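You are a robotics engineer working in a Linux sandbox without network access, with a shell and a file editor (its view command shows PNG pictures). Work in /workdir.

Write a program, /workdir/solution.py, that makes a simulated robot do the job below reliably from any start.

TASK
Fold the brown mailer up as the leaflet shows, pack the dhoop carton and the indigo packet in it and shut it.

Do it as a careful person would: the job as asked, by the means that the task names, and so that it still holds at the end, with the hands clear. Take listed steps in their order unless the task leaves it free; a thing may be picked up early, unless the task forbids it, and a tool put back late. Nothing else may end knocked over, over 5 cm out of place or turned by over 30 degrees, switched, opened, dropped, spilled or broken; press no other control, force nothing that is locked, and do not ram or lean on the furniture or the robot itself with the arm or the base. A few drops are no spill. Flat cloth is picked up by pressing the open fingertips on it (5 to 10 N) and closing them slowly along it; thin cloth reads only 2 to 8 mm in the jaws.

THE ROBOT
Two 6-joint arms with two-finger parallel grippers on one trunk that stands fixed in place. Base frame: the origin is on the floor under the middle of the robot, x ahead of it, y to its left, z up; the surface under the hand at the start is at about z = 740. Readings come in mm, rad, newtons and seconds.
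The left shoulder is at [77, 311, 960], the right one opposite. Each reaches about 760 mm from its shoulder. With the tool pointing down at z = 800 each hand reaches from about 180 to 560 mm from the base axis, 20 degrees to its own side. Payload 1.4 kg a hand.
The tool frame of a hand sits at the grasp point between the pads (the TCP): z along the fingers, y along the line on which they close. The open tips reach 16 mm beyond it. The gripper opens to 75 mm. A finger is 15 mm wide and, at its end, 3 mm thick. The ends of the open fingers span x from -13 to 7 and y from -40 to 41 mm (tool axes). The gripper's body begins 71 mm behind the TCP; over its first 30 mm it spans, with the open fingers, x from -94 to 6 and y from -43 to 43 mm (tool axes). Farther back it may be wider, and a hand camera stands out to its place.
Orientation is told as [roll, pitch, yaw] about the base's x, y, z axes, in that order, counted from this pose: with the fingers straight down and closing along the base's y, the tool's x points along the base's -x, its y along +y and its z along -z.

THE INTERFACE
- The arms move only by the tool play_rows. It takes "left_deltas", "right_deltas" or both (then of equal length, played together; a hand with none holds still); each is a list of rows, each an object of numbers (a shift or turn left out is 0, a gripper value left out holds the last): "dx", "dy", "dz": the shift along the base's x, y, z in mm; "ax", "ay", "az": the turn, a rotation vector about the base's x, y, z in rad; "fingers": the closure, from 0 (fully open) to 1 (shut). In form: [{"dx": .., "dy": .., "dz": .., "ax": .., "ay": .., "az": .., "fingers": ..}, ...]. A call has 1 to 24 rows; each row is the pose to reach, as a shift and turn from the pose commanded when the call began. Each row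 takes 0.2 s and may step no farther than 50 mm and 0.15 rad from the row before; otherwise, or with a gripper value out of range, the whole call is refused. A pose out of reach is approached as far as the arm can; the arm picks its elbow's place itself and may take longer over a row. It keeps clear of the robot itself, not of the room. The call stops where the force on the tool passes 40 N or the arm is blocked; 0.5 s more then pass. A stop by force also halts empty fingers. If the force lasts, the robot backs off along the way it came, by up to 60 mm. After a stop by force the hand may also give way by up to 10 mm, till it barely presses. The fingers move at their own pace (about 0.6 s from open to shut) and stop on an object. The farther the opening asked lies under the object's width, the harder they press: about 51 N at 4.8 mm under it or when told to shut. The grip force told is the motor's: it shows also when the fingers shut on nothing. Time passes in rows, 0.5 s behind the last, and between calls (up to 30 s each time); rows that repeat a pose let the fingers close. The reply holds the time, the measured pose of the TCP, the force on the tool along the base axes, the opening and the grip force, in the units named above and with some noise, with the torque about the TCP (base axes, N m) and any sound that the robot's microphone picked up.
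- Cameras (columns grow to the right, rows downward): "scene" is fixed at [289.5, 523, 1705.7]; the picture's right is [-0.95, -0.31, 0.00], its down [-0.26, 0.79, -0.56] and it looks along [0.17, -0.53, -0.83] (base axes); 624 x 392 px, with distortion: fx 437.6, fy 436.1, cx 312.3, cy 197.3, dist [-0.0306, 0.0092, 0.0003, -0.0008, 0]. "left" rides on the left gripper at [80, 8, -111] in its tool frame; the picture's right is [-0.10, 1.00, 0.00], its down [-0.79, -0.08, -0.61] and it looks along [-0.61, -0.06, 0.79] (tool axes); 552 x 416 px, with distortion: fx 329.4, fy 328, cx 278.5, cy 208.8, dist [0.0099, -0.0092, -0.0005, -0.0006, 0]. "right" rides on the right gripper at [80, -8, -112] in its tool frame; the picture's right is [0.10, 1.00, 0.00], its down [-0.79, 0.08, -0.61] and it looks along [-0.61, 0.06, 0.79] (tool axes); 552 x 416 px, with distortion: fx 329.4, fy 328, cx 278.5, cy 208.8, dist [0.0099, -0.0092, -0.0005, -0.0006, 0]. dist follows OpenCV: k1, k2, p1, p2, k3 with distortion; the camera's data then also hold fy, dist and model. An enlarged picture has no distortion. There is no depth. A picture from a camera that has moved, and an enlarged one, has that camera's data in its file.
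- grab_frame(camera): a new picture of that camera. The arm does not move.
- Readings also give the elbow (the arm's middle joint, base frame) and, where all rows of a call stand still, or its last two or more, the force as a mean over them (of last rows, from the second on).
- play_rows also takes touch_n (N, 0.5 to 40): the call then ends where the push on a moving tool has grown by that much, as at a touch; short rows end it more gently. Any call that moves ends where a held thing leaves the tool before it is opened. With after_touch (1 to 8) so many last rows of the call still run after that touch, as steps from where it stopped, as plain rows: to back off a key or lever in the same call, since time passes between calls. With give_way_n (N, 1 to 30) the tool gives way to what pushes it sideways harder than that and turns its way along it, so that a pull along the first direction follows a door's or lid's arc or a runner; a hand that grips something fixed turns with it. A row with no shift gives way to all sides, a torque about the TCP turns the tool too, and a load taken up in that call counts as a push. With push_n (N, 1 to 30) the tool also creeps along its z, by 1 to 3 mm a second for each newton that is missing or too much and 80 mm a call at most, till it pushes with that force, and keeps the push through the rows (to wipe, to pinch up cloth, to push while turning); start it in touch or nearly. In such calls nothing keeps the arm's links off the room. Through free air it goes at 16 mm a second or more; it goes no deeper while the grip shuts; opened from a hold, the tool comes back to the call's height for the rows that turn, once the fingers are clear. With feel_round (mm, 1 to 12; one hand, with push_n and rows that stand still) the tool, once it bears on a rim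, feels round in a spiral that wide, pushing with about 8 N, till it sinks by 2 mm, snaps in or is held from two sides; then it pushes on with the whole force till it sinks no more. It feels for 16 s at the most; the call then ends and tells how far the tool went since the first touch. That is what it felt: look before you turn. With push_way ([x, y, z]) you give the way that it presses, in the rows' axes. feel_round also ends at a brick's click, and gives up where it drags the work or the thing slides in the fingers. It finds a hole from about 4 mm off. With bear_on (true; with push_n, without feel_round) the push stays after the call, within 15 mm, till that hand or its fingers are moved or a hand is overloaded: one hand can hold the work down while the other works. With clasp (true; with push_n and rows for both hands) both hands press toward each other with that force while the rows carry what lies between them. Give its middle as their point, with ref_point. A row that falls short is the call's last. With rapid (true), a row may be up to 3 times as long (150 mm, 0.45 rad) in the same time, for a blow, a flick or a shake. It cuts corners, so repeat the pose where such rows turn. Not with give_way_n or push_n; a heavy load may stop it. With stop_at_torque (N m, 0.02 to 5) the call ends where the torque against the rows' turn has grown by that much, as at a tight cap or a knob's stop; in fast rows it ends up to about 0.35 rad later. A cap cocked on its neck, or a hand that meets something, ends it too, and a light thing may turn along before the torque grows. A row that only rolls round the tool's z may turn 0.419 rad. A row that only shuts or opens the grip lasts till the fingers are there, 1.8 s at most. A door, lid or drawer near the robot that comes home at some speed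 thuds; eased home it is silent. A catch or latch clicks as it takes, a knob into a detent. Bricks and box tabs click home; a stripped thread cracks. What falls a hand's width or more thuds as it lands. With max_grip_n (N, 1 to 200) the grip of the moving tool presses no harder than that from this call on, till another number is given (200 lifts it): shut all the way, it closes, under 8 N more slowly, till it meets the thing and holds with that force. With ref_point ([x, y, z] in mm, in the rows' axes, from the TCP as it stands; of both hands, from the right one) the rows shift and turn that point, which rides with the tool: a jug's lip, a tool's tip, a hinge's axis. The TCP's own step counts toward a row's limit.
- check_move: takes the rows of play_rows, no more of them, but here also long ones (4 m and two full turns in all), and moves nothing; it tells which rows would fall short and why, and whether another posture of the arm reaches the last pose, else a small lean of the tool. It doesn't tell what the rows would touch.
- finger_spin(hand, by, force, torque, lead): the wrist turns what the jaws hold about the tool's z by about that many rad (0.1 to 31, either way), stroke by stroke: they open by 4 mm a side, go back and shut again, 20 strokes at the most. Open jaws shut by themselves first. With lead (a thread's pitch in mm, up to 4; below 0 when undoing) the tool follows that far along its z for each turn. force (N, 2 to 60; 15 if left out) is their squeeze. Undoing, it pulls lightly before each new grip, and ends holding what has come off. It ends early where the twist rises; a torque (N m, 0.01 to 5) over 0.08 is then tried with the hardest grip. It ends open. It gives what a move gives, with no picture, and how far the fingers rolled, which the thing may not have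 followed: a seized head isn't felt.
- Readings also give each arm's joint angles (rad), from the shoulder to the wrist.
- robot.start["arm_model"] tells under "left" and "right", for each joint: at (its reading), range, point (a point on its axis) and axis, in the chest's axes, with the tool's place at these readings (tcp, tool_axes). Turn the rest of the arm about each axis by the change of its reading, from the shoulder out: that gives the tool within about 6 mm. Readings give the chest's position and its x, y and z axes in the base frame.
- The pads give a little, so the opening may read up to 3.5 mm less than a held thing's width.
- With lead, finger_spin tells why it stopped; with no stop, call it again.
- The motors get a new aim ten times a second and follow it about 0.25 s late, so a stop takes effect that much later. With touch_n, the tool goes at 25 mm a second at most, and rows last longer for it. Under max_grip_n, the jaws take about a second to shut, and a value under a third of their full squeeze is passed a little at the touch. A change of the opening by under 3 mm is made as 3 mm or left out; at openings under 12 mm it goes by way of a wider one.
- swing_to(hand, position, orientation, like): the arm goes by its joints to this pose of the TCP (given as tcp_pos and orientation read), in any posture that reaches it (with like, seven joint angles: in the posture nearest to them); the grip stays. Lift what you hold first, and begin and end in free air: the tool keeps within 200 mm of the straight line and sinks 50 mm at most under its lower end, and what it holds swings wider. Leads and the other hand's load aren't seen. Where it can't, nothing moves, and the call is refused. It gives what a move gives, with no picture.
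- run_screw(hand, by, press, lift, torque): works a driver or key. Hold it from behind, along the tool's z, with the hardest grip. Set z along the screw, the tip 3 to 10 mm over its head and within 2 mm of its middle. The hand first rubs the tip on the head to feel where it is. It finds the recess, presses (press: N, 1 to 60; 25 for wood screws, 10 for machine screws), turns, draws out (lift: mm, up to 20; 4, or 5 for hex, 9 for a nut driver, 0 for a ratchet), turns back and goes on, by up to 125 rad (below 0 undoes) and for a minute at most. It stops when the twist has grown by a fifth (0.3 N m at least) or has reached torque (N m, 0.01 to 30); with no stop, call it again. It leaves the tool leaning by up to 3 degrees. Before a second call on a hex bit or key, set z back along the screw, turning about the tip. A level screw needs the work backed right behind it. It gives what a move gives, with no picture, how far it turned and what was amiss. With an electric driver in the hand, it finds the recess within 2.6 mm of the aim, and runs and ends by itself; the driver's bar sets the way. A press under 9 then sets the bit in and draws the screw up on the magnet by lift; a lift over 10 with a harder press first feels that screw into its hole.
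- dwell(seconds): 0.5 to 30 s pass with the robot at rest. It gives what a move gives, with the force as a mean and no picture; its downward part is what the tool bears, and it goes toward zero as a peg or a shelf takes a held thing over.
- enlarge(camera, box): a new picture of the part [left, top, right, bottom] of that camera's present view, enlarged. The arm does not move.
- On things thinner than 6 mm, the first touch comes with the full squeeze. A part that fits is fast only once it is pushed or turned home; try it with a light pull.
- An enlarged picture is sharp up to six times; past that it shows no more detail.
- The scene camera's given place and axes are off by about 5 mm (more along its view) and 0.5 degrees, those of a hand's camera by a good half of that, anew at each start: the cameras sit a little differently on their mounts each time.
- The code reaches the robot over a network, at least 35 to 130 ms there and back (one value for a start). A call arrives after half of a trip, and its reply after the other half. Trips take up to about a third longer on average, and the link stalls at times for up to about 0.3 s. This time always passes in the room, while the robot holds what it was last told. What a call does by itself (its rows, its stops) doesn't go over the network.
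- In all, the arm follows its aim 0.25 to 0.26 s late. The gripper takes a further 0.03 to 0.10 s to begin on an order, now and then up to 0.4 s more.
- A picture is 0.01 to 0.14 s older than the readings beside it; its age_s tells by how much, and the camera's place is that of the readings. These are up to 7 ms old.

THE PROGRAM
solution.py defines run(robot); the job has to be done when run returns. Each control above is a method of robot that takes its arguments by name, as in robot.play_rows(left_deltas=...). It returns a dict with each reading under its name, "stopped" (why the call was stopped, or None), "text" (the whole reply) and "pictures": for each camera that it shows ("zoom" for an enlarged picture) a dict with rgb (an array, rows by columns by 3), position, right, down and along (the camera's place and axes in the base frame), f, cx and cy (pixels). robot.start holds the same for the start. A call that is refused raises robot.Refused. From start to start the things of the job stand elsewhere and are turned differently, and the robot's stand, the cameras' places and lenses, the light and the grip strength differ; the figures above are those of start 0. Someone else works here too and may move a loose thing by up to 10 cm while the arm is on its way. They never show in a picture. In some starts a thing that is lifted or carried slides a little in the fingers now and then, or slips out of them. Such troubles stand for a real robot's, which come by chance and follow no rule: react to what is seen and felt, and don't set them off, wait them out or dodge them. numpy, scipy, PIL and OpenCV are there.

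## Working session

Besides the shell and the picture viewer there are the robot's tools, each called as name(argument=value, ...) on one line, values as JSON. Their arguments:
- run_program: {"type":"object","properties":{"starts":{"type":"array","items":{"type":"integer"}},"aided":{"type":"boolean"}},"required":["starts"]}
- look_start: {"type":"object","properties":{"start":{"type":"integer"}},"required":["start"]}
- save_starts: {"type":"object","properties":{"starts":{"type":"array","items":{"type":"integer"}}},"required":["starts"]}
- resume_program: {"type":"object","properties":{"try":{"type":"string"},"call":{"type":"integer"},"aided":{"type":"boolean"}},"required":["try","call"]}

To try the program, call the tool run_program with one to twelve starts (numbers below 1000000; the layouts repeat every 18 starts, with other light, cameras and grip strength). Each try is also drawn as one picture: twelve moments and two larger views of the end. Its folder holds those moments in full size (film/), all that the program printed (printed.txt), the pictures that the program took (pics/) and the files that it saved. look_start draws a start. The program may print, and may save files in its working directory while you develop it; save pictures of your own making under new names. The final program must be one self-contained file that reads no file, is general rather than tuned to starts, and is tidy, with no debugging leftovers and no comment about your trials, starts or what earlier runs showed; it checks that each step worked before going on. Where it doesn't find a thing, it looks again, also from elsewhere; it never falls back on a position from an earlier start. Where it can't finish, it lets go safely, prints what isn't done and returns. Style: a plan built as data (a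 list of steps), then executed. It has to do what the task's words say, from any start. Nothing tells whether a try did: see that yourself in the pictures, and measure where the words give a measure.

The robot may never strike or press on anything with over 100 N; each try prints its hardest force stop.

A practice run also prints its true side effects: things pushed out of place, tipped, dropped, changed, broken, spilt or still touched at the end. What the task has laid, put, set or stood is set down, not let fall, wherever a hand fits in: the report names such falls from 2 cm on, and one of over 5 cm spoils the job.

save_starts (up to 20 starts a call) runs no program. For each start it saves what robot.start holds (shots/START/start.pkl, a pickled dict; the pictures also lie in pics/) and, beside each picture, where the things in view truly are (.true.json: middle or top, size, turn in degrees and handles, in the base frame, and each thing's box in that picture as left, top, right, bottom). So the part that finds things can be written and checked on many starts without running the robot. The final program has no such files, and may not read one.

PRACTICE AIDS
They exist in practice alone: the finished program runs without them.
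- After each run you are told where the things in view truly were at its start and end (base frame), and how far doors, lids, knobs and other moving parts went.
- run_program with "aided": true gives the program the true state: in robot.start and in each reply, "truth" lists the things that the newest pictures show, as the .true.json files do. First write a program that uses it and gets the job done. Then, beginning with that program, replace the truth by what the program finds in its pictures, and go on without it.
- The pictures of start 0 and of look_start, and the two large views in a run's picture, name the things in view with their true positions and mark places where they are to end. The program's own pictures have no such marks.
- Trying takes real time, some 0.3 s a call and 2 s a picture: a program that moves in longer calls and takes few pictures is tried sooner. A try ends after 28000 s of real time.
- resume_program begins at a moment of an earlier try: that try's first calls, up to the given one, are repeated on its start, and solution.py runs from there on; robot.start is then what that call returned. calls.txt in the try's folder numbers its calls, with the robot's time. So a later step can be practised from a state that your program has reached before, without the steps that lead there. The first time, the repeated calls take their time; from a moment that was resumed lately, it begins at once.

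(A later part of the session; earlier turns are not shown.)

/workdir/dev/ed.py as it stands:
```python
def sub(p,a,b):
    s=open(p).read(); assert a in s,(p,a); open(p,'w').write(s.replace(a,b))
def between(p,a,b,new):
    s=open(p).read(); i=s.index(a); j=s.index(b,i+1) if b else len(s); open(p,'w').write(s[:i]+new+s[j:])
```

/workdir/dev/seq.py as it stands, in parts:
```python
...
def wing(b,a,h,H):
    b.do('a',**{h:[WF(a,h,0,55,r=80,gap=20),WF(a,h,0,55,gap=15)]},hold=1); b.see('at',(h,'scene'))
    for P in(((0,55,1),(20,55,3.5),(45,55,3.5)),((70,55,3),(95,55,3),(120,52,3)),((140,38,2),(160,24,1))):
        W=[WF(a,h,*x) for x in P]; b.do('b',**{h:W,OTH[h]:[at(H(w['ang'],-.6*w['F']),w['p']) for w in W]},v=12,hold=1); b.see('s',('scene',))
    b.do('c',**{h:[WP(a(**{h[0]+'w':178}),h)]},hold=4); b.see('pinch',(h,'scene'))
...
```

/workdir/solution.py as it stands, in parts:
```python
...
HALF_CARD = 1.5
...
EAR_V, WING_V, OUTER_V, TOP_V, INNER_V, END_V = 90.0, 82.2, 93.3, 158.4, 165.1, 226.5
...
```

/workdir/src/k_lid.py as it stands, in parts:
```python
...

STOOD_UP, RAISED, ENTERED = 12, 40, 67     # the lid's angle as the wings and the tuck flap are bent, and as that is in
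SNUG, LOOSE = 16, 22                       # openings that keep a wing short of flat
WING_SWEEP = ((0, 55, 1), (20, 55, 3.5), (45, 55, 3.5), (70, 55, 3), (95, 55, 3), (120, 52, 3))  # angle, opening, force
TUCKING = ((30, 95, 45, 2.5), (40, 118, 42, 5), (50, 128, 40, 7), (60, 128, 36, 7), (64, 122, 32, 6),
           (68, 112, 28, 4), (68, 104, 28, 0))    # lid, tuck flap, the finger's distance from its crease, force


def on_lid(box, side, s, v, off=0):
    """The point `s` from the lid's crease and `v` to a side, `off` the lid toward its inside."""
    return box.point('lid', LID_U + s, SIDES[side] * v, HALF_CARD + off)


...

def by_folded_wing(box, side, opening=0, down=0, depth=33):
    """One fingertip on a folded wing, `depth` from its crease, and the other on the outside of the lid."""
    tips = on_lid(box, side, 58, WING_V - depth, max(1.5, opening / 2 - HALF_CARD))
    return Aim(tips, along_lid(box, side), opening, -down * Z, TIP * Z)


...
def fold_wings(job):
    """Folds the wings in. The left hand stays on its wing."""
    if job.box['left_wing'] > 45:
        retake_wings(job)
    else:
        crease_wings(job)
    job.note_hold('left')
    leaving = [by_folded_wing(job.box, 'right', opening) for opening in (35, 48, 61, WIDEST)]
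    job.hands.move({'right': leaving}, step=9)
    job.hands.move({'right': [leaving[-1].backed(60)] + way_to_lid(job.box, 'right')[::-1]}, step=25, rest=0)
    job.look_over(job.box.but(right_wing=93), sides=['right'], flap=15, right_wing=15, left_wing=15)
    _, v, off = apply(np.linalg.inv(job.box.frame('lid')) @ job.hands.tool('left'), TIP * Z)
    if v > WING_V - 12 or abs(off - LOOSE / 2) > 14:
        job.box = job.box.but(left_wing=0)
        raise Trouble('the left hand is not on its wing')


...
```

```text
truly, at the start (base frame, mm): brown mailer middle [315.0, 0.0, 741.0], turned -69.0 degrees; dhoop carton middle [534.0, 259.0, 749.0], turned -6.0 degrees; brown mailer inside top [319.0, 1.0, 743.0], turned -69.0 degrees; indigo packet middle [491.0, -297.0, 751.0], turned -77.0 degrees; brown mailer left inner wall middle [245.0, 184.0, 741.0], turned to 0.0 degrees (shut 90.0, open 0.0); brown mailer left wall top middle [257.0, 151.0, 741.0], turned to 0.0 degrees (shut 90.0, open 0.0); brown mailer right inner wall middle [386.0, -184.0, 741.0], turned to 0.0 degrees (shut 90.0, open 0.0); brown mailer left back ear middle [356.0, 139.0, 741.0], turned to 0.0 degrees (shut 90.0, open 0.0); brown mailer left outer wall middle [270.0, 118.0, 741.0], turned to -0.0 degrees (shut 90.0, open 0.0); brown mailer right front ear middle [275.0, -139.0, 741.0], turned to -0.0 degrees (shut 90.0, open 0.0); brown mailer left lid wing middle [442.0, 162.0, 741.0], turned to 0.0 degrees (shut 90.0, open 0.0); brown mailer right wall top middle [373.0, -151.0, 741.0], turned to 0.0 degrees (shut 90.0, open 0.0); brown mailer right outer wall middle [360.0, -118.0, 741.0], turned to -0.0 degrees (shut 90.0, open 0.0); brown mailer left front ear middle [192.0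, 76.0, 741.0], turned to -0.0 degrees (shut 90.0, open 0.0)
truly, at the end (base frame, mm): brown mailer middle [444.0, 5.0, 741.0], turned -81.0 degrees; brown mailer left wall top middle [430.0, 94.0, 807.0], turned to 87.8 degrees (shut 90.0, open 0.0); brown mailer right wall top middle [457.0, -85.0, 807.0], turned to 89.0 degrees (shut 90.0, open 0.0); brown mailer left lid wing middle [433.0, 82.0, 780.0], turned to 98.6 degrees (shut 90.0, open 0.0); brown mailer right lid wing middle [457.0, -75.0, 780.0], turned to 93.5 degrees (shut 90.0, open 0.0); brown mailer lid middle [444.0, 5.0, 804.0], turned to 91.3 degrees (shut 90.0, open 0.0); brown mailer right front ear middle [426.0, -89.0, 773.0], turned to 89.5 degrees (shut 90.0, open 0.0); brown mailer left inner wall middle [431.0, 90.0, 775.0], turned to 91.5 degrees (shut 90.0, open 0.0); brown mailer left outer wall middle [430.0, 97.0, 774.0], turned to 89.6 degrees (shut 90.0, open 0.0); brown mailer right inner wall middle [457.0, -81.0, 775.0], turned to 90.4 degrees (shut 90.0, open 0.0); brown mailer left front ear middle [399.0, 89.0, 773.0], turned to 89.5 degrees (shut 90.0, open 0.0); brown mailer right outer wall middle [458.0, -88.0, 774.0], turned to 89.6 degrees (shut 90.0, open 0.0); brown mailer front wall middle [387.0, -4.0, 774.0], turned to 89.2 degrees (shut 90.0, open 0.0); brown mailer tuck flap middle [390.0, -3.0, 773.0], turned to 88.4 degrees (shut 90.0, open 0.0); brown mailer back wall middle [499.0, 13.0, 774.0], turned to 91.2 degrees (shut 90.0, open 0.0); mailer leaflet middle [769.0, -29.0, 873.0], turned -89.0 degrees
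truly, parts that move: brown mailer left inner wall turns from 90 (shut) to 0 (open) degrees: 0 at the start, 0 to 107.6 on the way, 91.5 at the end; brown mailer left wall top turns from 90 (shut) to 0 (open) degrees: 0 at the start, -0.4 to 91.5 on the way, 87.8 at the end; brown mailer right inner wall turns from 90 (shut) to 0 (open) degrees: 0 at the start, 0 to 105.8 on the way, 90.4 at the end; brown mailer left back ear turns from 90 (shut) to 0 (open) degrees: 0 at the start, -14.1 to 145.2 on the way, 89.5 at the end; brown mailer left outer wall turns from 90 (shut) to 0 (open) degrees: -0 at the start, -4.3 to 90.5 on the way, 89.6 at the end; brown mailer right front ear turns from 90 (shut) to 0 (open) degrees: -0 at the start, -6.6 to 145.4 on the way, 89.5 at the end; brown mailer left lid wing turns from 90 (shut) to 0 (open) degrees: 0 at the start, -5.2 to 160.1 on the way, 98.6 at the end; brown mailer right wall top turns from 90 (shut) to 0 (open) degrees: 0 at the start, 0 to 90.8 on the way, 89 at the end

start 195: the program ran to its end; ended at 832 s after 436 calls; force stops 0; side effects: none; picture: runs/146_start195/film.png
truly, at the start (base frame, mm): brown mailer middle [327.0, 25.0, 741.0], turned -65.0 degrees; dhoop carton middle [308.0, 367.0, 749.0], turned 95.0 degrees; brown mailer inside top [331.0, 27.0, 743.0], turned -65.0 degrees; indigo packet middle [534.0, -221.0, 751.0], turned -108.0 degrees; brown mailer left back ear middle [359.0, 166.0, 741.0], turned to 0.0 degrees (shut 90.0, open 0.0); brown mailer left inner wall middle [245.0, 205.0, 741.0], turned to 0.0 degrees (shut 90.0, open 0.0); brown mailer left wall top middle [260.0, 173.0, 741.0], turned to 0.0 degrees (shut 90.0, open 0.0); brown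 mailer left outer wall middle [275.0, 140.0, 741.0], turned to -0.0 degrees (shut 90.0, open 0.0); brown mailer left lid wing middle [444.0, 195.0, 741.0], turned to 0.0 degrees (shut 90.0, open 0.0); brown mailer left front ear middle [200.0, 94.0, 741.0], turned to -0.0 degrees (shut 90.0, open 0.0); brown mailer back wall middle [408.0, 62.0, 741.0], turned to -0.0 degrees (shut 90.0, open 0.0); brown mailer lid middle [488.0, 99.0, 741.0], turned to -0.0 degrees (shut 90.0, open 0.0); brown mailer front wall middle [247.0, -11.0, 741.0], turned to 0.0 degrees (shut 90.0, open 0.0); brown mailer tuck flap middle [564.0, 133.0, 741.0], turned to -0.0 degrees (shut 90.0, open 0.0); yellow t-shirt middle [444.0, -760.0, 742.0], its own corners (two of the hem, then the upper outer ends) [[239.0, -911.0, 742.0], [240.0, -610.0, 743.0], [546.0, -530.0, 743.0], [546.0, -991.0, 743.0]], the middle of its top edge [625.0, -760.0, 742.0], 100% lying open; brown mailer right back ear middle [455.0, -43.0, 741.0], turned to 0.0 degrees (shut 90.0, open 0.0)
truly, at the end (base frame, mm): brown mailer middle [443.0, 3.0, 741.0], turned -90.0 degrees; brown mailer right wall top middle [444.0, -87.0, 807.0], turned to 88.8 degrees (shut 90.0, open 0.0); brown mailer left wall top middle [443.0, 94.0, 807.0], turned to 88.9 degrees (shut 90.0, open 0.0); brown mailer right lid wing middle [445.0, -77.0, 780.0], turned to 93.7 degrees (shut 90.0, open 0.0); brown mailer left lid wing middle [444.0, 82.0, 780.0], turned to 98.4 degrees (shut 90.0, open 0.0); brown mailer lid middle [443.0, 3.0, 804.0], turned to 91.3 degrees (shut 90.0, open 0.0); brown mailer right front ear middle [412.0, -87.0, 773.0], turned to 89.5 degrees (shut 90.0, open 0.0); brown mailer right inner wall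 middle [444.0, -83.0, 775.0], turned to 90.6 degrees (shut 90.0, open 0.0); brown mailer right outer wall middle [444.0, -90.0, 774.0], turned to 89.6 degrees (shut 90.0, open 0.0); brown mailer left inner wall middle [443.0, 90.0, 775.0], turned to 90.5 degrees (shut 90.0, open 0.0); brown mailer left front ear middle [411.0, 93.0, 773.0], turned to 89.5 degrees (shut 90.0, open 0.0); brown mailer left outer wall middle [442.0, 97.0, 774.0], turned to 89.6 degrees (shut 90.0, open 0.0); brown mailer front wall middle [386.0, 3.0, 774.0], turned to 89.2 degrees (shut 90.0, open 0.0); brown mailer tuck flap middle [389.0, 3.0, 773.0], turned to 88.3 degrees (shut 90.0, open 0.0); brown mailer back wall middle [499.0, 4.0, 774.0], turned to 91.1 degrees (shut 90.0, open 0.0); mailer leaflet middle [784.0, 35.0, 873.0], turned -89.0 degrees
truly, parts that move: brown mailer left back ear turns from 90 (shut) to 0 (open) degrees: 0 at the start, -14.3 to 144.8 on the way, 89.5 at the end; brown mailer left inner wall turns from 90 (shut) to 0 (open) degrees: 0 at the start, 0 to 103.7 on the way, 90.5 at the end; brown mailer left wall top turns from 90 (shut) to 0 (open) degrees: 0 at the start, -1.1 to 97.7 on the way, 88.9 at the end; brown mailer left outer wall turns from 90 (shut) to 0 (open) degrees: -0 at the start, -5.3 to 90.4 on the way, 89.6 at the end; brown mailer left lid wing turns from 90 (shut) to 0 (open) degrees: 0 at the start, -2.8 to 154.5 on the way, 98.4 at the end; brown mailer left front ear turns from 90 (shut) to 0 (open) degrees: -0 at the start, -6.7 to 145.3 on the way, 89.5 at the end; brown mailer back wall turns from 90 (shut) to 0 (open) degrees: -0 at the start, -0 to 143 on the way, 91.1 at the end; brown mailer lid turns from 90 (shut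) to 0 (open) degrees: -0 at the start, -72.4 to 91.3 on the way, 91.3 at the end

start 196: the program ran to its end; ended at 898 s after 472 calls; force stops 0; side effects: none; picture: runs/146_start196/film.png
truly, at the start (base frame, mm): brown mailer middle [361.0, -9.0, 741.0], turned -59.0 degrees; dhoop carton middle [348.0, 294.0, 749.0], turned -9.0 degrees; brown mailer inside top [364.0, -7.0, 743.0], turned -59.0 degrees; indigo packet middle [407.0, -253.0, 751.0], turned -74.0 degrees; brown mailer left back ear middle [377.0, 135.0, 741.0], turned to 0.0 degrees (shut 90.0, open 0.0); brown mailer left wall top middle [277.0, 130.0, 741.0], turned to 0.0 degrees (shut 90.0, open 0.0); brown mailer left outer wall middle [296.0, 99.0, 741.0], turned to -0.0 degrees (shut 90.0, open 0.0); brown mailer left inner wall middle [259.0, 160.0, 741.0], turned to 0.0 degrees (shut 90.0, open 0.0); brown mailer left lid wing middle [458.0, 173.0, 741.0], turned to 0.0 degrees (shut 90.0, open 0.0); brown mailer back wall middle [437.0, 37.0, 741.0], turned to -0.0 degrees (shut 90.0, open 0.0); brown mailer front wall middle [285.0, -55.0, 741.0], turned to 0.0 degrees (shut 90.0, open 0.0); brown mailer lid middle [512.0, 82.0, 741.0], turned to -0.0 degrees (shut 90.0, open 0.0); brown mailer left front ear middle [227.0, 44.0, 741.0], turned to -0.0 degrees (shut 90.0, open 0.0); brown mailer right front ear middle [345.0, -153.0, 741.0], turned to -0.0 degrees (shut 90.0, open 0.0); brown mailer tuck flap middle [584.0, 125.0, 741.0], turned to -0.0 degrees (shut 90.0, open 0.0); brown mailer right outer wall middle [426.0, -117.0, 741.0], turned to -0.0 degrees (shut 90.0, open 0.0)
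truly, at the end (base frame, mm): brown mailer middle [444.0, 4.0, 741.0], turned -90.0 degrees; brown mailer right wall top middle [443.0, -86.0, 807.0], turned to 89.3 degrees (shut 90.0, open 0.0); brown mailer left wall top middle [444.0, 94.0, 807.0], turned to 88.2 degrees (shut 90.0, open 0.0); brown mailer right lid wing middle [444.0, -76.0, 780.0], turned to 93.5 degrees (shut 90.0, open 0.0); brown mailer left lid wing middle [445.0, 83.0, 780.0], turned to 96.6 degrees (shut 90.0, open 0.0); brown mailer lid middle [444.0, 4.0, 804.0], turned to 91.3 degrees (shut 90.0, open 0.0); brown mailer right front ear middle [411.0, -86.0, 773.0], turned to 89.5 degrees (shut 90.0, open 0.0); brown mailer right inner wall middle [443.0, -82.0, 775.0], turned to 90.1 degrees (shut 90.0, open 0.0); brown mailer right outer wall middle [443.0, -89.0, 774.0], turned to 89.6 degrees (shut 90.0, open 0.0); brown mailer left front ear middle [412.0, 94.0, 773.0], turned to 89.5 degrees (shut 90.0, open 0.0); brown mailer left inner wall middle [444.0, 91.0, 775.0], turned to 91.2 degrees (shut 90.0, open 0.0); brown mailer left outer wall middle [444.0, 98.0, 774.0], turned to 89.6 degrees (shut 90.0, open 0.0); brown mailer front wall middle [387.0, 4.0, 774.0], turned to 89.2 degrees (shut 90.0, open 0.0); brown mailer tuck flap middle [390.0, 4.0, 773.0], turned to 88.3 degrees (shut 90.0, open 0.0); brown mailer back wall middle [499.0, 4.0, 774.0], turned to 91.1 degrees (shut 90.0, open 0.0); mailer leaflet middle [747.0, 16.0, 873.0], turned -91.0 degrees
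truly, parts that move: brown mailer left back ear turns from 90 (shut) to 0 (open) degrees: 0 at the start, -19.8 to 145.4 on the way, 89.5 at the end; brown mailer left wall top turns from 90 (shut) to 0 (open) degrees: 0 at the start, 0 to 96.4 on the way, 88.2 at the end; brown mailer left outer wall turns from 90 (shut) to 0 (open) degrees: -0 at the start, -5.1 to 90.4 on the way, 89.6 at the end; brown mailer left inner wall turns from 90 (shut) to 0 (open) degrees: 0 at the start, 0 to 105 on the way, 91.2 at the end; brown mailer left lid wing turns from 90 (shut) to 0 (open) degrees: 0 at the start, -1.6 to 155.1 on the way, 96.6 at the end; brown mailer back wall turns from 90 (shut) to 0 (open) degrees: -0 at the start, -0.3 to 144.9 on the way, 91.1 at the end; brown mailer front wall turns from 90 (shut) to 0 (open) degrees: 0 at the start, -1.3 to 139.3 on the way, 89.2 at the end; brown mailer lid turns from 90 (shut) to 0 (open) degrees: -0 at the start, -73.2 to 91.3 on the way, 91.3 at the end

start 197: the program ran to its end; ended at 784 s after 421 calls; force stops 0; side effects: none; picture: runs/146_start197/film.png
truly, at the start (base frame, mm): brown mailer middle [380.0, 66.0, 741.0], turned -121.0 degrees; dhoop carton middle [471.0, 373.0, 749.0], turned -153.0 degrees; brown mailer inside top [384.0, 64.0, 743.0], turned -121.0 degrees; indigo packet middle [461.0, -221.0, 751.0], turned 45.0 degrees; brown mailer right inner wall middle [278.0, -102.0, 741.0], turned to 0.0 degrees (shut 90.0, open 0.0); brown mailer left front ear middle [365.0, 210.0, 741.0], turned to -0.0 degrees (shut 90.0, open 0.0); brown mailer right wall top middle [296.0, -72.0, 741.0], turned to 0.0 degrees (shut 90.0, open 0.0); brown mailer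 right lid wing middle [476.0, -116.0, 741.0], turned to 0.0 degrees (shut 90.0, open 0.0); brown mailer right back ear middle [395.0, -78.0, 741.0], turned to 0.0 degrees (shut 90.0, open 0.0); brown mailer left inner wall middle [483.0, 234.0, 741.0], turned to 0.0 degrees (shut 90.0, open 0.0); yellow t-shirt middle [495.0, -760.0, 742.0], its own corners (two of the hem, then the upper outer ends) [[290.0, -911.0, 742.0], [290.0, -609.0, 743.0], [596.0, -530.0, 743.0], [596.0, -990.0, 743.0]], the middle of its top edge [675.0, -760.0, 742.0], 100% lying open; brown mailer right outer wall middle [315.0, -41.0, 741.0], turned to -0.0 degrees (shut 90.0, open 0.0); brown mailer left wall top middle [465.0, 204.0, 741.0], turned to 0.0 degrees (shut 90.0, open 0.0)
truly, at the end (base frame, mm): brown mailer middle [442.0, -1.0, 741.0], turned -91.0 degrees; brown mailer right wall top middle [440.0, -92.0, 807.0], turned to 89.3 degrees (shut 90.0, open 0.0); brown mailer left wall top middle [444.0, 89.0, 807.0], turned to 88.1 degrees (shut 90.0, open 0.0); brown mailer right lid wing middle [442.0, -82.0, 780.0], turned to 94.2 degrees (shut 90.0, open 0.0); brown mailer left lid wing middle [445.0, 78.0, 780.0], turned to 97.2 degrees (shut 90.0, open 0.0); brown mailer right inner wall middle [440.0, -88.0, 775.0], turned to 90.0 degrees (shut 90.0, open 0.0); brown mailer right front ear middle [409.0, -91.0, 773.0], turned to 89.5 degrees (shut 90.0, open 0.0); brown mailer right outer wall middle [440.0, -95.0, 774.0], turned to 89.6 degrees (shut 90.0, open 0.0); brown mailer lid middle [443.0, -1.0, 804.0], turned to 91.3 degrees (shut 90.0, open 0.0); brown mailer left front ear middle [412.0, 89.0, 773.0], turned to 89.5 degrees (shut 90.0, open 0.0);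 brown mailer left inner wall middle [444.0, 85.0, 775.0], turned to 91.3 degrees (shut 90.0, open 0.0); brown mailer left outer wall middle [444.0, 92.0, 774.0], turned to 89.6 degrees (shut 90.0, open 0.0); brown mailer front wall middle [385.0, 0.0, 774.0], turned to 89.2 degrees (shut 90.0, open 0.0); brown mailer tuck flap middle [388.0, 0.0, 773.0], turned to 88.3 degrees (shut 90.0, open 0.0); brown mailer back wall middle [498.0, -3.0, 774.0], turned to 91.1 degrees (shut 90.0, open 0.0); mailer leaflet middle [820.0, 32.0, 873.0], turned -95.0 degrees
truly, parts that move: brown mailer right inner wall turns from 90 (shut) to 0 (open) degrees: 0 at the start, 0 to 107.2 on the way, 90 at the end; brown mailer left front ear turns from 90 (shut) to 0 (open) degrees: -0 at the start, -6.5 to 144.5 on the way, 89.5 at the end; brown mailer right wall top turns from 90 (shut) to 0 (open) degrees: 0 at the start, 0 to 98 on the way, 89.3 at the end; brown mailer right lid wing turns from 90 (shut) to 0 (open) degrees: 0 at the start, -1.5 to 145.1 on the way, 94.2 at the end; brown mailer right back ear turns from 90 (shut) to 0 (open) degrees: 0 at the start, -12 to 144.2 on the way, 89.5 at the end; brown mailer left inner wall turns from 90 (shut) to 0 (open) degrees: 0 at the start, 0 to 110.5 on the way, 91.3 at the end; brown mailer right outer wall turns from 90 (shut) to 0 (open) degrees: -0 at the start, -4.5 to 90.5 on the way, 89.6 at the end; brown mailer left wall top turns from 90 (shut) to 0 (open) degrees: 0 at the start, -0.1 to 97.4 on the way, 88.1 at the end
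```

```bash
cd /workdir; cp -r src keep/src_146; ./rep 146 | grep -v "^   last" | cut -c1-200; for s in 186 187 188 189 190 191 192 193 194 195 196 197; do echo -n "$s:"; awk '/== fold the wings/{p=1} p' runs/146_start$s/log.txt | grep -B1 "sweep_wings\|look" | grep "spy\|look" | sed -E 's/ (l|r)(t|i|o|fe|be)=[^ ]*//g; s/ [FBT]=[^ ]*//g; s/ p-?0 r-?0//; s/.*err\[[^]]*\]/ >/; s/ *spy */ /; s/\([^)]*\)//g; s/,-?0 y/ y/' | sed -n '2p;4p;6p;7p' | tr '\n' '|'; echo; done; grep -n "lt=\|^==" runs/146_start191/log.txt | sed -E 's/ (l|r)(o|fe|be)=[^ ]*//g' | awk '/fold the left side/{p=1} p' | grep -v spy | cut -c1-170
```

```text
146_start186 shut the lid call 419 t=795 real 1422 end real 1496
146_start187 shut the lid call 398 t=736 real 1329 end real 1421
146_start188 shut the lid call 393 t=740 real 1371 end real 1456
146_start189 shut the lid call 439 t=784 real 1433 end real 1511
146_start190 shut the lid call 408 t=774 real 1404 end real 1485
146_start191 shut the lid call 441 t=832 real 1480 end real 1565
146_start192 shut the lid call 414 t=797 real 1425 end real 1504
146_start193 shut the lid call 436 t=785 real 1413 end real 1485
   @50 !! see that the dhoop carton is out of the way: the left hand holds 0.0 mm
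   @345 !! pack the indigo packet: the right hand holds 0.0 mm
146_start194 shut the lid call 394 t=719 real 1320 end real 1411
146_start195 shut the lid call 411 t=779 real 1442 end real 1529
146_start196 shut the lid call 451 t=850 real 1482 end real 1566
   @52 !! see that the dhoop carton is out of the way: the fingers did not get down beside the dhoop carton
146_start197 shut the lid call 399 t=738 real 1374 end real 1449
186: 446,-6 y-2.4 L=13 rw=146| 447,-2 y-4.6 L=12 lw=148 rw=147| > 447,-6 y-2.7 L=66 lw=153 rw=93| > 446,-6 y-2.8 L=91 lw=97 rw=93|
187: 445,-1 y-1.8 L=13 rw=144| 445,7 y-3.6 L=12 lw=151 rw=140| > 448,11 y0.6 L=66 lw=155 rw=94| > 446,10 y0.0 L=91 lw=98 rw=94|
188: 437,-0 y0.4 L=15 rw=148| 440,4 y-1.7 L=16 lw=146 rw=147| > 437,-3 y1.9 L=67 lw=152 rw=95| > 435,-3 y2.2 L=91 lw=96 rw=94|
189: 441,7,1 y-0.6 L=13 rw=139| 443,14 y-2.9 L=12 lw=155 rw=138| > 448,28 y8.1 L=67 lw=162 rw=94| > 447,28 y8.1 L=91 lw=100 rw=94|
190: 449,-3 y-1.7 L=14 rw=147| 452,0 y-3.4 L=13 lw=144 rw=148| > 461,-9 y8.2 L=66 lw=144 rw=94| > 459,-10 y8.0 L=91 lw=96 rw=94|
191: 447,-5 y-1.8 L=13 rw=145| 448,-1 y-3.4 L=12 lw=148 rw=161| > 454,-1 y1.2 L=66 lw=151 rw=94| > 453,-1 y1.2 L=91 lw=97 rw=94|
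192: 442,-5 y-0.6 L=14 rw=146| 444,1 y-3.4 L=13 lw=150 rw=146| > 446,3 y1.2 L=67 lw=155 rw=94| > 441,-0 y0.7 L=91 lw=98 rw=94|
193: 437,-2 y-1.2 L=13 rw=142| 437,5 y-2.3 L=12 lw=152 rw=141| > 437,11 y6.9 L=66 lw=160 rw=94| > 435,10 y6.8 L=91 lw=99 rw=94|
194: 445,-3 y-0.2 L=14 rw=143| 444,3 y-1.8 L=13 lw=154 rw=142| > 446,6 y8.7 L=66 lw=159 rw=94| > 444,5 y8.6 L=91 lw=99 rw=94|
195: 447,-5 y-0.5 L=13 rw=145| 446,2 y-1.7 L=13 lw=152 rw=143| > 446,5 y0.9 L=66 lw=154 rw=94| > 443,3 y0.5 L=91 lw=98 rw=94|
196: 449,-2 y-1.8 L=15 rw=145| 449,6 y-2.8 L=13 lw=149 rw=145| > 446,5 y0.0 L=66 lw=153 rw=94| > 443,4 y-0.5 L=91 lw=97 rw=94|
197: 448,-7 y-1.3 L=14 rw=145| 448,0 y-2.7 L=13 lw=150 rw=144| > 444,-1 y-1.2 L=66 lw=155 rw=94| > 442,-1 y-1.2 L=91 lw=97 rw=94|
37:== fold the left side wall call 184 t=396 real 682
45: look 248 fold_side/raise_outer_wall q0.81 n360 err[-3.2 0.7 -0.7] 392,-54,-0 y3.3 p-0 r-0 F=84(+4) B=89 L=-38(+4) lt=2 li=33 rt=3(-3) ri=33(+4)
47: look 284 fold_side q0.86 n760 err[1.4 1.1 -0.3] 392,-52,-0 y2.9 p-0 r0 F=88 L=-38 lt=88 li=91(-3)
48:== fold the right side wall call 284 t=573 real 1027
50: look 299 fold_side/raise_outer_wall q0.84 n433 err[1.8 -0.4 -0.2] 391,-50,0 y2.4 p0 r0 F=88 B=89 L=-38 lt=88(+4) li=92(-3) rt=2 ri=32(+4)
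52: look 335 fold_side q0.84 n683 err[2.9 -0.4 -0.1] 392,-50,-0 y2.5 p-0 r-0 L=-38 lt=87 li=92 rt=89 ri=90
53:== bring the mailer to the middle call 335 t=660 real 1200
54: look 345 bring_to_middle q0.86 n683 err[2.7 1.6 0.0] 394,-4,-0 y0.2 p0 r-0 L=-38 lt=86 li=94 rt=89 ri=90
55:== pack the dhoop carton call 345 t=678 real 1222
58: look 357 pack/lay_in q0.88 n362 err[3.3 2.8 -0.0] 394,-4,-0 y0.2 p0 r-0 L=-38 lt=86 li=94 rt=89 ri=90
59: look 367 pack/lies_inside q0.87 n647 err[2.6 1.6 -0.0] 394,-4,-0 y0.1 p0 r-0 L=-38 lt=86 li=94 rt=89 ri=90
61:== pack the indigo packet call 369 t=724 real 1273
64: look 380 pack/lay_in q0.84 n326 err[1.1 -2.4 -0.1] 394,-4,-0 y0.1 p0 r-0 L=-38 lt=86 li=94 rt=89(-3) ri=90
65: look 389 pack/lies_inside q0.88 n648 err[2.5 -0.6 -0.2] 394,-4,-0 y0.1 p0 r-0 L=-38 lt=86 li=94 rt=89 ri=90
67:== fold the tuck flap call 391 t=764 real 1319
68: look 394 fold_flap/raise_lid q0.88 n655 err[2.7 1.3 -0.1] 394,-4,-0 y0.1 p0 r-0 L=-38 lt=86 li=94 rt=89 ri=90
69: look 401 fold_flap/raise_lid q0.80 n192 err[3.1 2.9 -0.0] 443,-7,0 y-1.6 p0 r-0 F=89(+17) B=91 L=37 lt=86 li=94 rt=89 ri=90
70: look 416 fold_flap q0.79 n175 err[3.9 0.6 -0.4] 444,-6,-0 y-1.7 p-0 r-0 F=89(+15) B=91 L=37 T=52 lt=86 li=94 rt=89
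71:== fold the wings call 416 t=802 real 1404
96: look 441 fold_wings q0.73 n232 err[4.0 1.7 -0.4] 446,-4,0 y-2.9 p-0 r-0 F=90(+18) B=91 L=12 T=52 lw=147(-4) lt=86 li=94 rw=94 rt=89 ri=90
97:== shut the lid call 441 t=832 real 1480
98: look 447 shut_lid/tuck_flap_in q0.89 n204 err[5.7 0.7 -0.3] 454,-1,-0 y1.2 p0 r-0 F=89 B=91 L=66 T=104(-4) lw=151(+4) lt=86 li=94 rw=94 rt=89 ri=90
99: look 462 shut_lid q0.81 n449 err[2.2 -0.0 -0.2] 453,-1,-0 y1.2 p0 r-0 F=89 L=91 lw=97 lt=86 li=94 rw=94 rt=89(-5) ri=90
```

```bash
cd /workdir && python3 - <<'E'
import sys; sys.path.insert(0,'dev')
from ed import *
p='src/k_lid.py'
between(p,'STOOD_UP, RAISED, ENTERED','def on_lid','''STOOD_UP, RAISED, ENTERED = 12, 40, 67     # the lid's angle as the wings and the tuck flap are bent, and as that is in
SNUG, LOOSE = 16, 22                       # openings that keep a wing short of flat
WING_DEPTH = {'left': 30, 'right': 33}     # how far past a wing's crease the fingertips hold it
WING_SWEEP = ((0, 55, 1), (20, 55, 3.5), (45, 55, 3.5), (70, 55, 3), (95, 55, 3), (120, 52, 3))  # angle, opening, force
TUCKING = ((30, 95, 45, 2.5), (40, 118, 42, 5), (50, 128, 40, 7), (60, 128, 36, 7), (64, 122, 32, 6),
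           (68, 112, 28, 4), (68, 104, 28, 0))     # lid, tuck flap, the finger's distance from its crease, force


''')
sub(p,'''def by_folded_wing(box, side, opening=0, down=0, depth=33):
    """One fingertip on a folded wing, `depth` from its crease, and the other on the outside of the lid."""
    tips = on_lid(box, side, 58, WING_V - depth, max(1.5, opening / 2 - HALF_CARD))
''','''def by_folded_wing(box, side, opening=0, down=0, depth=None):
    """One fingertip on a folded wing, and the other on the outside of the lid."""
    tips = on_lid(box, side, 58, WING_V - (depth or WING_DEPTH[side]), max(1.5, opening / 2 - HALF_CARD))
''')
sub(p,'''    """Folds the wings in. The left hand stays on its wing."""''','''    """Folds the wings in. The left hand stays on its wing, which it hides: so its place on the lid is checked."""''')
E
./b final; awk 'length>120' solution.py; python3 -m pyflakes solution.py 2>/dev/null; wc -l solution.py; sed -n '/^def into_loose_hold/,/^def flap_is_in/p' src/k_lid.py; sed -n 1,30p solution.py; grep -n -i "trial\|start [0-9]\|runs\?/\|debug\|TODO\|earlier" solution.py
```

```text
2177 solution.py
def into_loose_hold(box, side):
    """Three aims: the fingertips work their way well onto a wing that is nearly folded, and ease off."""
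    snug = by_folded_wing(box, side, SNUG)
    return [replace(snug, force=2.5 * snug.turn[:, 2]), snug, by_folded_wing(box, side, LOOSE)]


def sweep_wings(job, sides, firm=None, then=None):
    """Sweeps wings over. For a single one, the other hand takes a `firm` hold and `then` a lighter one."""
    hands, box = job.hands, job.box
    first = max(0, min(box[f'{side}_wing'] for side in sides) - 5)
    behind = {side: behind_wing(box, side, first, 55, gap=15) for side in sides}
    hands.move({side: [aside(box, side, aim), aim] for side, aim in behind.items()})
    sweeps = {side: [behind_wing(box, side, first, 55, gap=10)]
              + [behind_wing(box, side, *each) for each in WING_SWEEP if each[0] >= first]
              + into_loose_hold(box, side) for side in sides}
    if firm:
        sweeps[OTHER[sides[0]]] = [against(firm, aim, 0.8) for aim in sweeps[sides[0]][:-1]] + [then]
    hands.move(sweeps, step=16)
    job.box = box.but(**{f'{side}_wing': 143 for side in sides})


def crease_wings(job):
    """The left hand holds the lid while the right folds its wing; then they change parts."""
    if 'left' not in job.holds:
        raise_lid(job)
    hands, box = job.hands, job.box.but(lid=STOOD_UP)
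    hands.move({'left': [by_lid_edge(box.but(lid=lid), down=1) for lid in (STOOD_UP + 14, STOOD_UP)]}, step=20)
    job.box = box
    come_beside_lid(job, ['right'])
    before = hands.here('left').point
    sweep_wings(job, ['right'], by_lid_edge(box, down=0.5), by_lid_edge(box))
    x, y, _ = hands.here('left').point - before
    job.box = box = job.box.but(x=box['x'] + x, y=box['y'] + y)
    hands.move({'left': [by_lid_edge(box, AJAR)]}, rest=2)
    hands.move({'left': [aside(box, 'left', by_lid_edge(box, AJAR).backed(35))]})
    sweep_wings(job, ['left'], by_folded_wing(box, 'right'), by_folded_wing(box, 'right', LOOSE))


def retake_wings(job):
    """Both hands pinch wings that have been creased before, and stand the lid up by them."""
    job.look_over()
    come_beside_lid(job, SIDES)
    sweep_wings(job, list(SIDES))
    hands, way = job.hands, [job.box, placed(job, 450, y=0, lid=0)]
    hands.move({side: [by_folded_wing(box, side, down=1) for box in way] for side in SIDES}, step=12)
    hands.check_grip(SIDES, 3.2, 10)
    job.box = way[-1].but(lid=STOOD_UP)
    hands.move({side: [by_folded_wing(job.box, side, LOOSE)] for side in SIDES}, step=12)


def fold_wings(job):
    """Folds the wings in. The left hand stays on its wing, which it hides: so its place on the lid is checked."""
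    if job.box['left_wing'] > 45:
        retake_wings(job)
    else:
        crease_wings(job)
    job.note_hold('left')
    leaving = [by_folded_wing(job.box, 'right', opening) for opening in (35, 48, 61, WIDEST)]
    job.hands.move({'right': leaving}, step=9)
    job.hands.move({'right': [leaving[-1].backed(60)] + way_to_lid(job.box, 'right')[::-1]}, step=25, rest=0)
    job.look_over(job.box.but(right_wing=93), sides=['right'], flap=15, right_wing=15, left_wing=15)
    _, v, off = apply(np.linalg.inv(job.box.frame('lid')) @ job.hands.tool('left'), TIP * Z)
    if v > WING_V - 12 or abs(off - LOOSE / 2) > 14:
        job.box = job.box.but(left_wing=0)
        raise Trouble('the left hand is not on its wing')


def wings_folded(job):
    return min(job.box['left_wing'], job.box['right_wing']) > 78


def off_wing(box, opening, force=(0, 0, 0)):
    """The left hand on its wing, tilted so that its lower finger clears the side wall."""
    aim = by_folded_wing(box, 'left', opening, depth=26)
    return replace(aim, turn=about(box.ground[:3, 0], 12) @ aim.turn, force=force)


def tuck_flap_in(job):
    """The left hand brings the lid down by its wing, while the right presses the tuck flap against the wings."""
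    if 'left' not in job.holds:
        fold_wings(job)
    come_behind_flap(job)
    hands, box = job.hands, job.box
    path = [(box['lid'] + 6, box['flap'], 47, 1)] + [each for each in TUCKING if each[0] > box['lid'] + 10]
    pushes = [behind_flap(box, *each) for each in path]
    holds = [against(by_folded_wing(box.but(lid=lid), 'left', down=2, depth=27), push)
             for (lid, *_), push in zip(path, pushes)]
    entered = box.but(lid=ENTERED, flap=101, left_wing=155)
    hands.move({'right': pushes + [behind_flap(box, ENTERED + 1, 100, 28, gap=15)],
                'left': holds + [off_wing(entered.but(lid=ENTERED + 1), SNUG, -2 * Z)]}, step=20)
    hands.move({'right': [behind_flap(box, ENTERED + 1, 100, -65, gap=35)]}, step=12)
    job.look_over(entered, sides=['right'], others=[entered.but(flap=60), entered.but(lid=58)])


def flap_is_in(job):
"""Fold the brown mailer, pack the dhoop carton and the indigo packet in it, and shut it.

The hand cameras are first calibrated on the flat blank. From then on a hinged model of the mailer is
fitted to their pictures between the moves, and every move is laid out on that model. Card springs back
by about two fifths, so each crease is folded well past its final angle and held there for a while.

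Lengths are in mm, forces in N and angles in degrees (joint angles in rad).
"""
import re
from contextlib import suppress
from copy import copy
from dataclasses import dataclass, replace
from functools import cached_property, partial
from itertools import combinations_with_replacement, product
from typing import Callable

import cv2
import numpy as np
from scipy.optimize import least_squares
from scipy.spatial.transform import Rotation

TABLE = 740.0
SIDES = {'left': 1, 'right': -1}
OTHER = {'left': 'right', 'right': 'left'}


class Trouble(Exception):
    """Something did not go as it should; the step is begun anew."""


745:    trials = (shape.but(x=shape['x'] + x, y=shape['y'] + y, yaw=shape['yaw'] + yaw)
747:    return min(trials, key=lambda trial: sum(view.mismatch(trial) for view in views))
752:    def cost(trial):
753:        straying = sum(np.log1p(((trial[name] - expected[name]) / doubt) ** 2) for name, doubt in doubts.items())
754:        return sum(view.mismatch(trial) for view in views) + 1.5 * straying
762:            trial = shape.but(**{name: shape[name] + sign * scale * share for name, share in move.items()})
763:            if (value := cost(trial)) >= best:
765:            shape, best = trial, value
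784:            trials = [shape.but(**{name: shape[name] + 0.01}) for name in names]
791:                for column, trial in enumerate(trials):
792:                    slopes[:, column] = (edges.positions(trial) - positions) * 100
```

run_program(starts=[240,241,242,243,244,245,246,247,248,249,250,251])

```text
start 240: the program ran to its end; ended at 845 s after 434 calls; force stops 0; side effects: none; picture: runs/147_start240/film.png
truly, at the start (base frame, mm): brown mailer middle [378.0, -69.0, 741.0], turned -117.0 degrees; dhoop carton middle [303.0, 172.0, 749.0], turned 167.0 degrees; brown mailer inside top [381.0, -71.0, 743.0], turned -117.0 degrees; indigo packet middle [615.0, -457.0, 751.0], turned -168.0 degrees; brown mailer front wall middle [298.0, -29.0, 741.0], turned to 0.0 degrees (shut 90.0, open 0.0); brown mailer left front ear middle [351.0, 73.0, 741.0], turned to -0.0 degrees (shut 90.0, open 0.0); brown mailer right front ear middle [248.0, -133.0, 741.0], turned to -0.0 degrees (shut 90.0, open 0.0); brown mailer left outer wall middle [434.0, 44.0, 741.0], turned to -0.0 degrees (shut 90.0, open 0.0); brown mailer left wall top middle [450.0, 76.0, 741.0], turned to 0.0 degrees (shut 90.0, open 0.0); brown mailer left inner wall middle [466.0, 107.0, 741.0], turned to 0.0 degrees (shut 90.0, open 0.0); brown mailer right outer wall middle [322.0, -182.0, 741.0], turned to -0.0 degrees (shut 90.0, open 0.0); brown mailer back wall middle [458.0, -109.0, 741.0], turned to -0.0 degrees (shut 90.0, open 0.0); brown mailer left back ear middle [508.0, -5.0, 741.0], turned to 0.0 degrees (shut 90.0, open 0.0); brown mailer right wall top middle [306.0, -214.0, 741.0], turned to 0.0 degrees (shut 90.0, open 0.0); brown mailer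 right back ear middle [405.0, -211.0, 741.0], turned to 0.0 degrees (shut 90.0, open 0.0); brown mailer right inner wall middle [290.0, -245.0, 741.0], turned to 0.0 degrees (shut 90.0, open 0.0)
truly, at the end (base frame, mm): brown mailer middle [447.0, -8.0, 741.0], turned -91.0 degrees; brown mailer right wall top middle [445.0, -98.0, 807.0], turned to 89.5 degrees (shut 90.0, open 0.0); brown mailer left wall top middle [449.0, 82.0, 807.0], turned to 87.1 degrees (shut 90.0, open 0.0); brown mailer right lid wing middle [446.0, -88.0, 780.0], turned to 93.3 degrees (shut 90.0, open 0.0); brown mailer lid middle [447.0, -8.0, 804.0], turned to 91.3 degrees (shut 90.0, open 0.0); brown mailer left lid wing middle [450.0, 72.0, 780.0], turned to 95.8 degrees (shut 90.0, open 0.0); brown mailer right inner wall middle [445.0, -94.0, 775.0], turned to 89.9 degrees (shut 90.0, open 0.0); brown mailer right front ear middle [413.0, -97.0, 773.0], turned to 89.5 degrees (shut 90.0, open 0.0); brown mailer right outer wall middle [445.0, -101.0, 774.0], turned to 89.6 degrees (shut 90.0, open 0.0); brown mailer left front ear middle [417.0, 83.0, 773.0], turned to 89.5 degrees (shut 90.0, open 0.0); brown mailer left inner wall middle [449.0, 79.0, 775.0], turned to 92.3 degrees (shut 90.0, open 0.0); brown mailer left outer wall middle [449.0, 86.0, 774.0], turned to 89.6 degrees (shut 90.0, open 0.0); brown mailer front wall middle [390.0, -6.0, 774.0], turned to 89.3 degrees (shut 90.0, open 0.0); brown mailer tuck flap middle [393.0, -7.0, 773.0], turned to 88.3 degrees (shut 90.0, open 0.0); brown mailer back wall middle [503.0, -9.0, 774.0], turned to 91.1 degrees (shut 90.0, open 0.0); mailer leaflet middle [781.0, -21.0, 873.0], turned -94.0 degrees
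truly, parts that move: brown mailer front wall turns from 90 (shut) to 0 (open) degrees: 0 at the start, -1.1 to 139 on the way, 89.3 at the end; brown mailer left front ear turns from 90 (shut) to 0 (open) degrees: -0 at the start, -6.2 to 145 on the way, 89.5 at the end; brown mailer right front ear turns from 90 (shut) to 0 (open) degrees: -0 at the start, -6.2 to 145.3 on the way, 89.5 at the end; brown mailer left outer wall turns from 90 (shut) to 0 (open) degrees: -0 at the start, -4.4 to 90.4 on the way, 89.6 at the end; brown mailer left wall top turns from 90 (shut) to 0 (open) degrees: 0 at the start, 0 to 97.4 on the way, 87.1 at the end; brown mailer left inner wall turns from 90 (shut) to 0 (open) degrees: 0 at the start, 0 to 111.8 on the way, 92.3 at the end; brown mailer right outer wall turns from 90 (shut) to 0 (open) degrees: -0 at the start, -4.9 to 90.5 on the way, 89.6 at the end; brown mailer back wall turns from 90 (shut) to 0 (open) degrees: -0 at the start, -0.3 to 143.9 on the way, 91.1 at the end

start 241: the program ran to its end; ended at 802 s after 399 calls; force stops 0; side effects: none; picture: runs/147_start241/film.png
truly, at the start (base frame, mm): brown mailer middle [373.0, -28.0, 741.0], turned -92.0 degrees; dhoop carton middle [501.0, 294.0, 749.0], turned 176.0 degrees; brown mailer inside top [377.0, -28.0, 743.0], turned -92.0 degrees; indigo packet middle [449.0, -332.0, 751.0], turned 78.0 degrees; brown mailer left inner wall middle [379.0, 169.0, 741.0], turned to 0.0 degrees (shut 90.0, open 0.0); brown mailer left wall top middle [378.0, 134.0, 741.0], turned to 0.0 degrees (shut 90.0, open 0.0); brown mailer right inner wall middle [366.0, -225.0, 741.0], turned to 0.0 degrees (shut 90.0, open 0.0); brown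 mailer left front ear middle [289.0, 90.0, 741.0], turned to -0.0 degrees (shut 90.0, open 0.0); brown mailer right wall top middle [368.0, -190.0, 741.0], turned to 0.0 degrees (shut 90.0, open 0.0); brown mailer left outer wall middle [377.0, 98.0, 741.0], turned to -0.0 degrees (shut 90.0, open 0.0); brown mailer right front ear middle [281.0, -140.0, 741.0], turned to -0.0 degrees (shut 90.0, open 0.0); brown mailer right outer wall middle [369.0, -154.0, 741.0], turned to -0.0 degrees (shut 90.0, open 0.0)
truly, at the end (base frame, mm): brown mailer middle [448.0, 7.0, 741.0], turned -89.0 degrees; brown mailer left wall top middle [446.0, 98.0, 807.0], turned to 87.6 degrees (shut 90.0, open 0.0); brown mailer right wall top middle [450.0, -83.0, 807.0], turned to 88.8 degrees (shut 90.0, open 0.0); brown mailer right lid wing middle [451.0, -73.0, 780.0], turned to 94.5 degrees (shut 90.0, open 0.0); brown mailer left lid wing middle [447.0, 86.0, 780.0], turned to 97.0 degrees (shut 90.0, open 0.0); brown mailer lid middle [448.0, 7.0, 804.0], turned to 91.3 degrees (shut 90.0, open 0.0); brown mailer right front ear middle [419.0, -84.0, 773.0], turned to 89.5 degrees (shut 90.0, open 0.0); brown mailer left inner wall middle [446.0, 94.0, 775.0], turned to 91.7 degrees (shut 90.0, open 0.0); brown mailer left outer wall middle [446.0, 101.0, 774.0], turned to 89.6 degrees (shut 90.0, open 0.0); brown mailer right inner wall middle [450.0, -79.0, 775.0], turned to 90.6 degrees (shut 90.0, open 0.0); brown mailer right outer wall middle [450.0, -86.0, 774.0], turned to 89.6 degrees (shut 90.0, open 0.0); brown mailer left front ear middle [414.0, 97.0, 773.0], turned to 89.5 degrees (shut 90.0, open 0.0); brown mailer front wall middle [391.0, 6.0, 774.0],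 turned to 89.2 degrees (shut 90.0, open 0.0); brown mailer tuck flap middle [394.0, 6.0, 773.0], turned to 88.4 degrees (shut 90.0, open 0.0); brown mailer back wall middle [504.0, 9.0, 774.0], turned to 91.2 degrees (shut 90.0, open 0.0); mailer leaflet middle [771.0, 61.0, 873.0], turned -92.0 degrees
truly, parts that move: brown mailer left inner wall turns from 90 (shut) to 0 (open) degrees: 0 at the start, 0 to 110 on the way, 91.7 at the end; brown mailer left wall top turns from 90 (shut) to 0 (open) degrees: 0 at the start, -0.2 to 92.2 on the way, 87.6 at the end; brown mailer right inner wall turns from 90 (shut) to 0 (open) degrees: 0 at the start, 0 to 107 on the way, 90.6 at the end; brown mailer left front ear turns from 90 (shut) to 0 (open) degrees: -0 at the start, -5.6 to 145 on the way, 89.5 at the end; brown mailer right wall top turns from 90 (shut) to 0 (open) degrees: 0 at the start, -0.1 to 92.3 on the way, 88.8 at the end; brown mailer left outer wall turns from 90 (shut) to 0 (open) degrees: -0 at the start, -5 to 90.5 on the way, 89.6 at the end; brown mailer right front ear turns from 90 (shut) to 0 (open) degrees: -0 at the start, -5.6 to 145.6 on the way, 89.5 at the end; brown mailer right outer wall turns from 90 (shut) to 0 (open) degrees: -0 at the start, -5.1 to 90.5 on the way, 89.6 at the end

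start 242: the program ran to its end; ended at 792 s after 394 calls; force stops 0; side effects: none; picture: runs/147_start242/film.png
truly, at the start (base frame, mm): brown mailer middle [393.0, 162.0, 741.0], turned -66.0 degrees; dhoop carton middle [454.0, 437.0, 749.0], turned -128.0 degrees; brown mailer inside top [396.0, 163.0, 743.0], turned -66.0 degrees; indigo packet middle [619.0, -247.0, 751.0], turned -129.0 degrees; brown mailer left wall top middle [326.0, 309.0, 741.0], turned to 0.0 degrees (shut 90.0, open 0.0); brown mailer left inner wall middle [312.0, 342.0, 741.0], turned to 0.0 degrees (shut 90.0, open 0.0); brown mailer left outer wall middle [341.0, 277.0, 741.0], turned to -0.0 degrees (shut 90.0, open 0.0); brown mailer left back ear middle [425.0, 303.0, 741.0], turned to 0.0 degrees (shut 90.0, open 0.0); brown mailer left front ear middle [265.0, 231.0, 741.0], turned to -0.0 degrees (shut 90.0, open 0.0); brown mailer left lid wing middle [510.0, 331.0, 741.0], turned to 0.0 degrees (shut 90.0, open 0.0); brown mailer back wall middle [474.0, 198.0, 741.0], turned to -0.0 degrees (shut 90.0, open 0.0); brown mailer front wall middle [312.0, 125.0, 741.0], turned to 0.0 degrees (shut 90.0, open 0.0); brown mailer lid middle [553.0, 234.0, 741.0], turned to -0.0 degrees (shut 90.0, open 0.0); brown mailer right back ear middle [520.0, 93.0, 741.0], turned to 0.0 degrees (shut 90.0, open 0.0); brown mailer right outer wall middle [444.0, 47.0, 741.0], turned to -0.0 degrees (shut 90.0, open 0.0); brown mailer tuck flap middle [630.0, 268.0, 741.0], turned to -0.0 degrees (shut 90.0, open 0.0)
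truly, at the end (base frame, mm): brown mailer middle [440.0, 0.0, 741.0], turned -90.0 degrees; brown mailer left wall top middle [440.0, 90.0, 807.0], turned to 88.7 degrees (shut 90.0, open 0.0); brown mailer right wall top middle [441.0, -90.0, 807.0], turned to 89.1 degrees (shut 90.0, open 0.0); brown mailer left lid wing middle [441.0, 79.0, 780.0], turned to 97.7 degrees (shut 90.0, open 0.0); brown mailer right lid wing middle [442.0, -80.0, 780.0], turned to 94.5 degrees (shut 90.0, open 0.0); brown mailer left front ear middle [408.0, 90.0, 773.0], turned to 89.5 degrees (shut 90.0, open 0.0); brown mailer left inner wall middle [440.0, 86.0, 775.0], turned to 90.7 degrees (shut 90.0, open 0.0); brown mailer left outer wall middle [440.0, 93.0, 774.0], turned to 89.6 degrees (shut 90.0, open 0.0); brown mailer lid middle [441.0, 0.0, 804.0], turned to 91.3 degrees (shut 90.0, open 0.0); brown mailer right front ear middle [409.0, -90.0, 773.0], turned to 89.5 degrees (shut 90.0, open 0.0); brown mailer right inner wall middle [441.0, -86.0, 775.0], turned to 90.3 degrees (shut 90.0, open 0.0); brown mailer right outer wall middle [441.0, -94.0, 774.0], turned to 89.6 degrees (shut 90.0, open 0.0); brown mailer front wall middle [383.0, 0.0, 774.0], turned to 89.2 degrees (shut 90.0, open 0.0); brown mailer tuck flap middle [386.0, 0.0, 773.0], turned to 88.4 degrees (shut 90.0, open 0.0); brown mailer back wall middle [496.0, 0.0, 774.0], turned to 91.2 degrees (shut 90.0, open 0.0); mailer leaflet middle [837.0, 177.0, 873.0], turned -92.0 degrees
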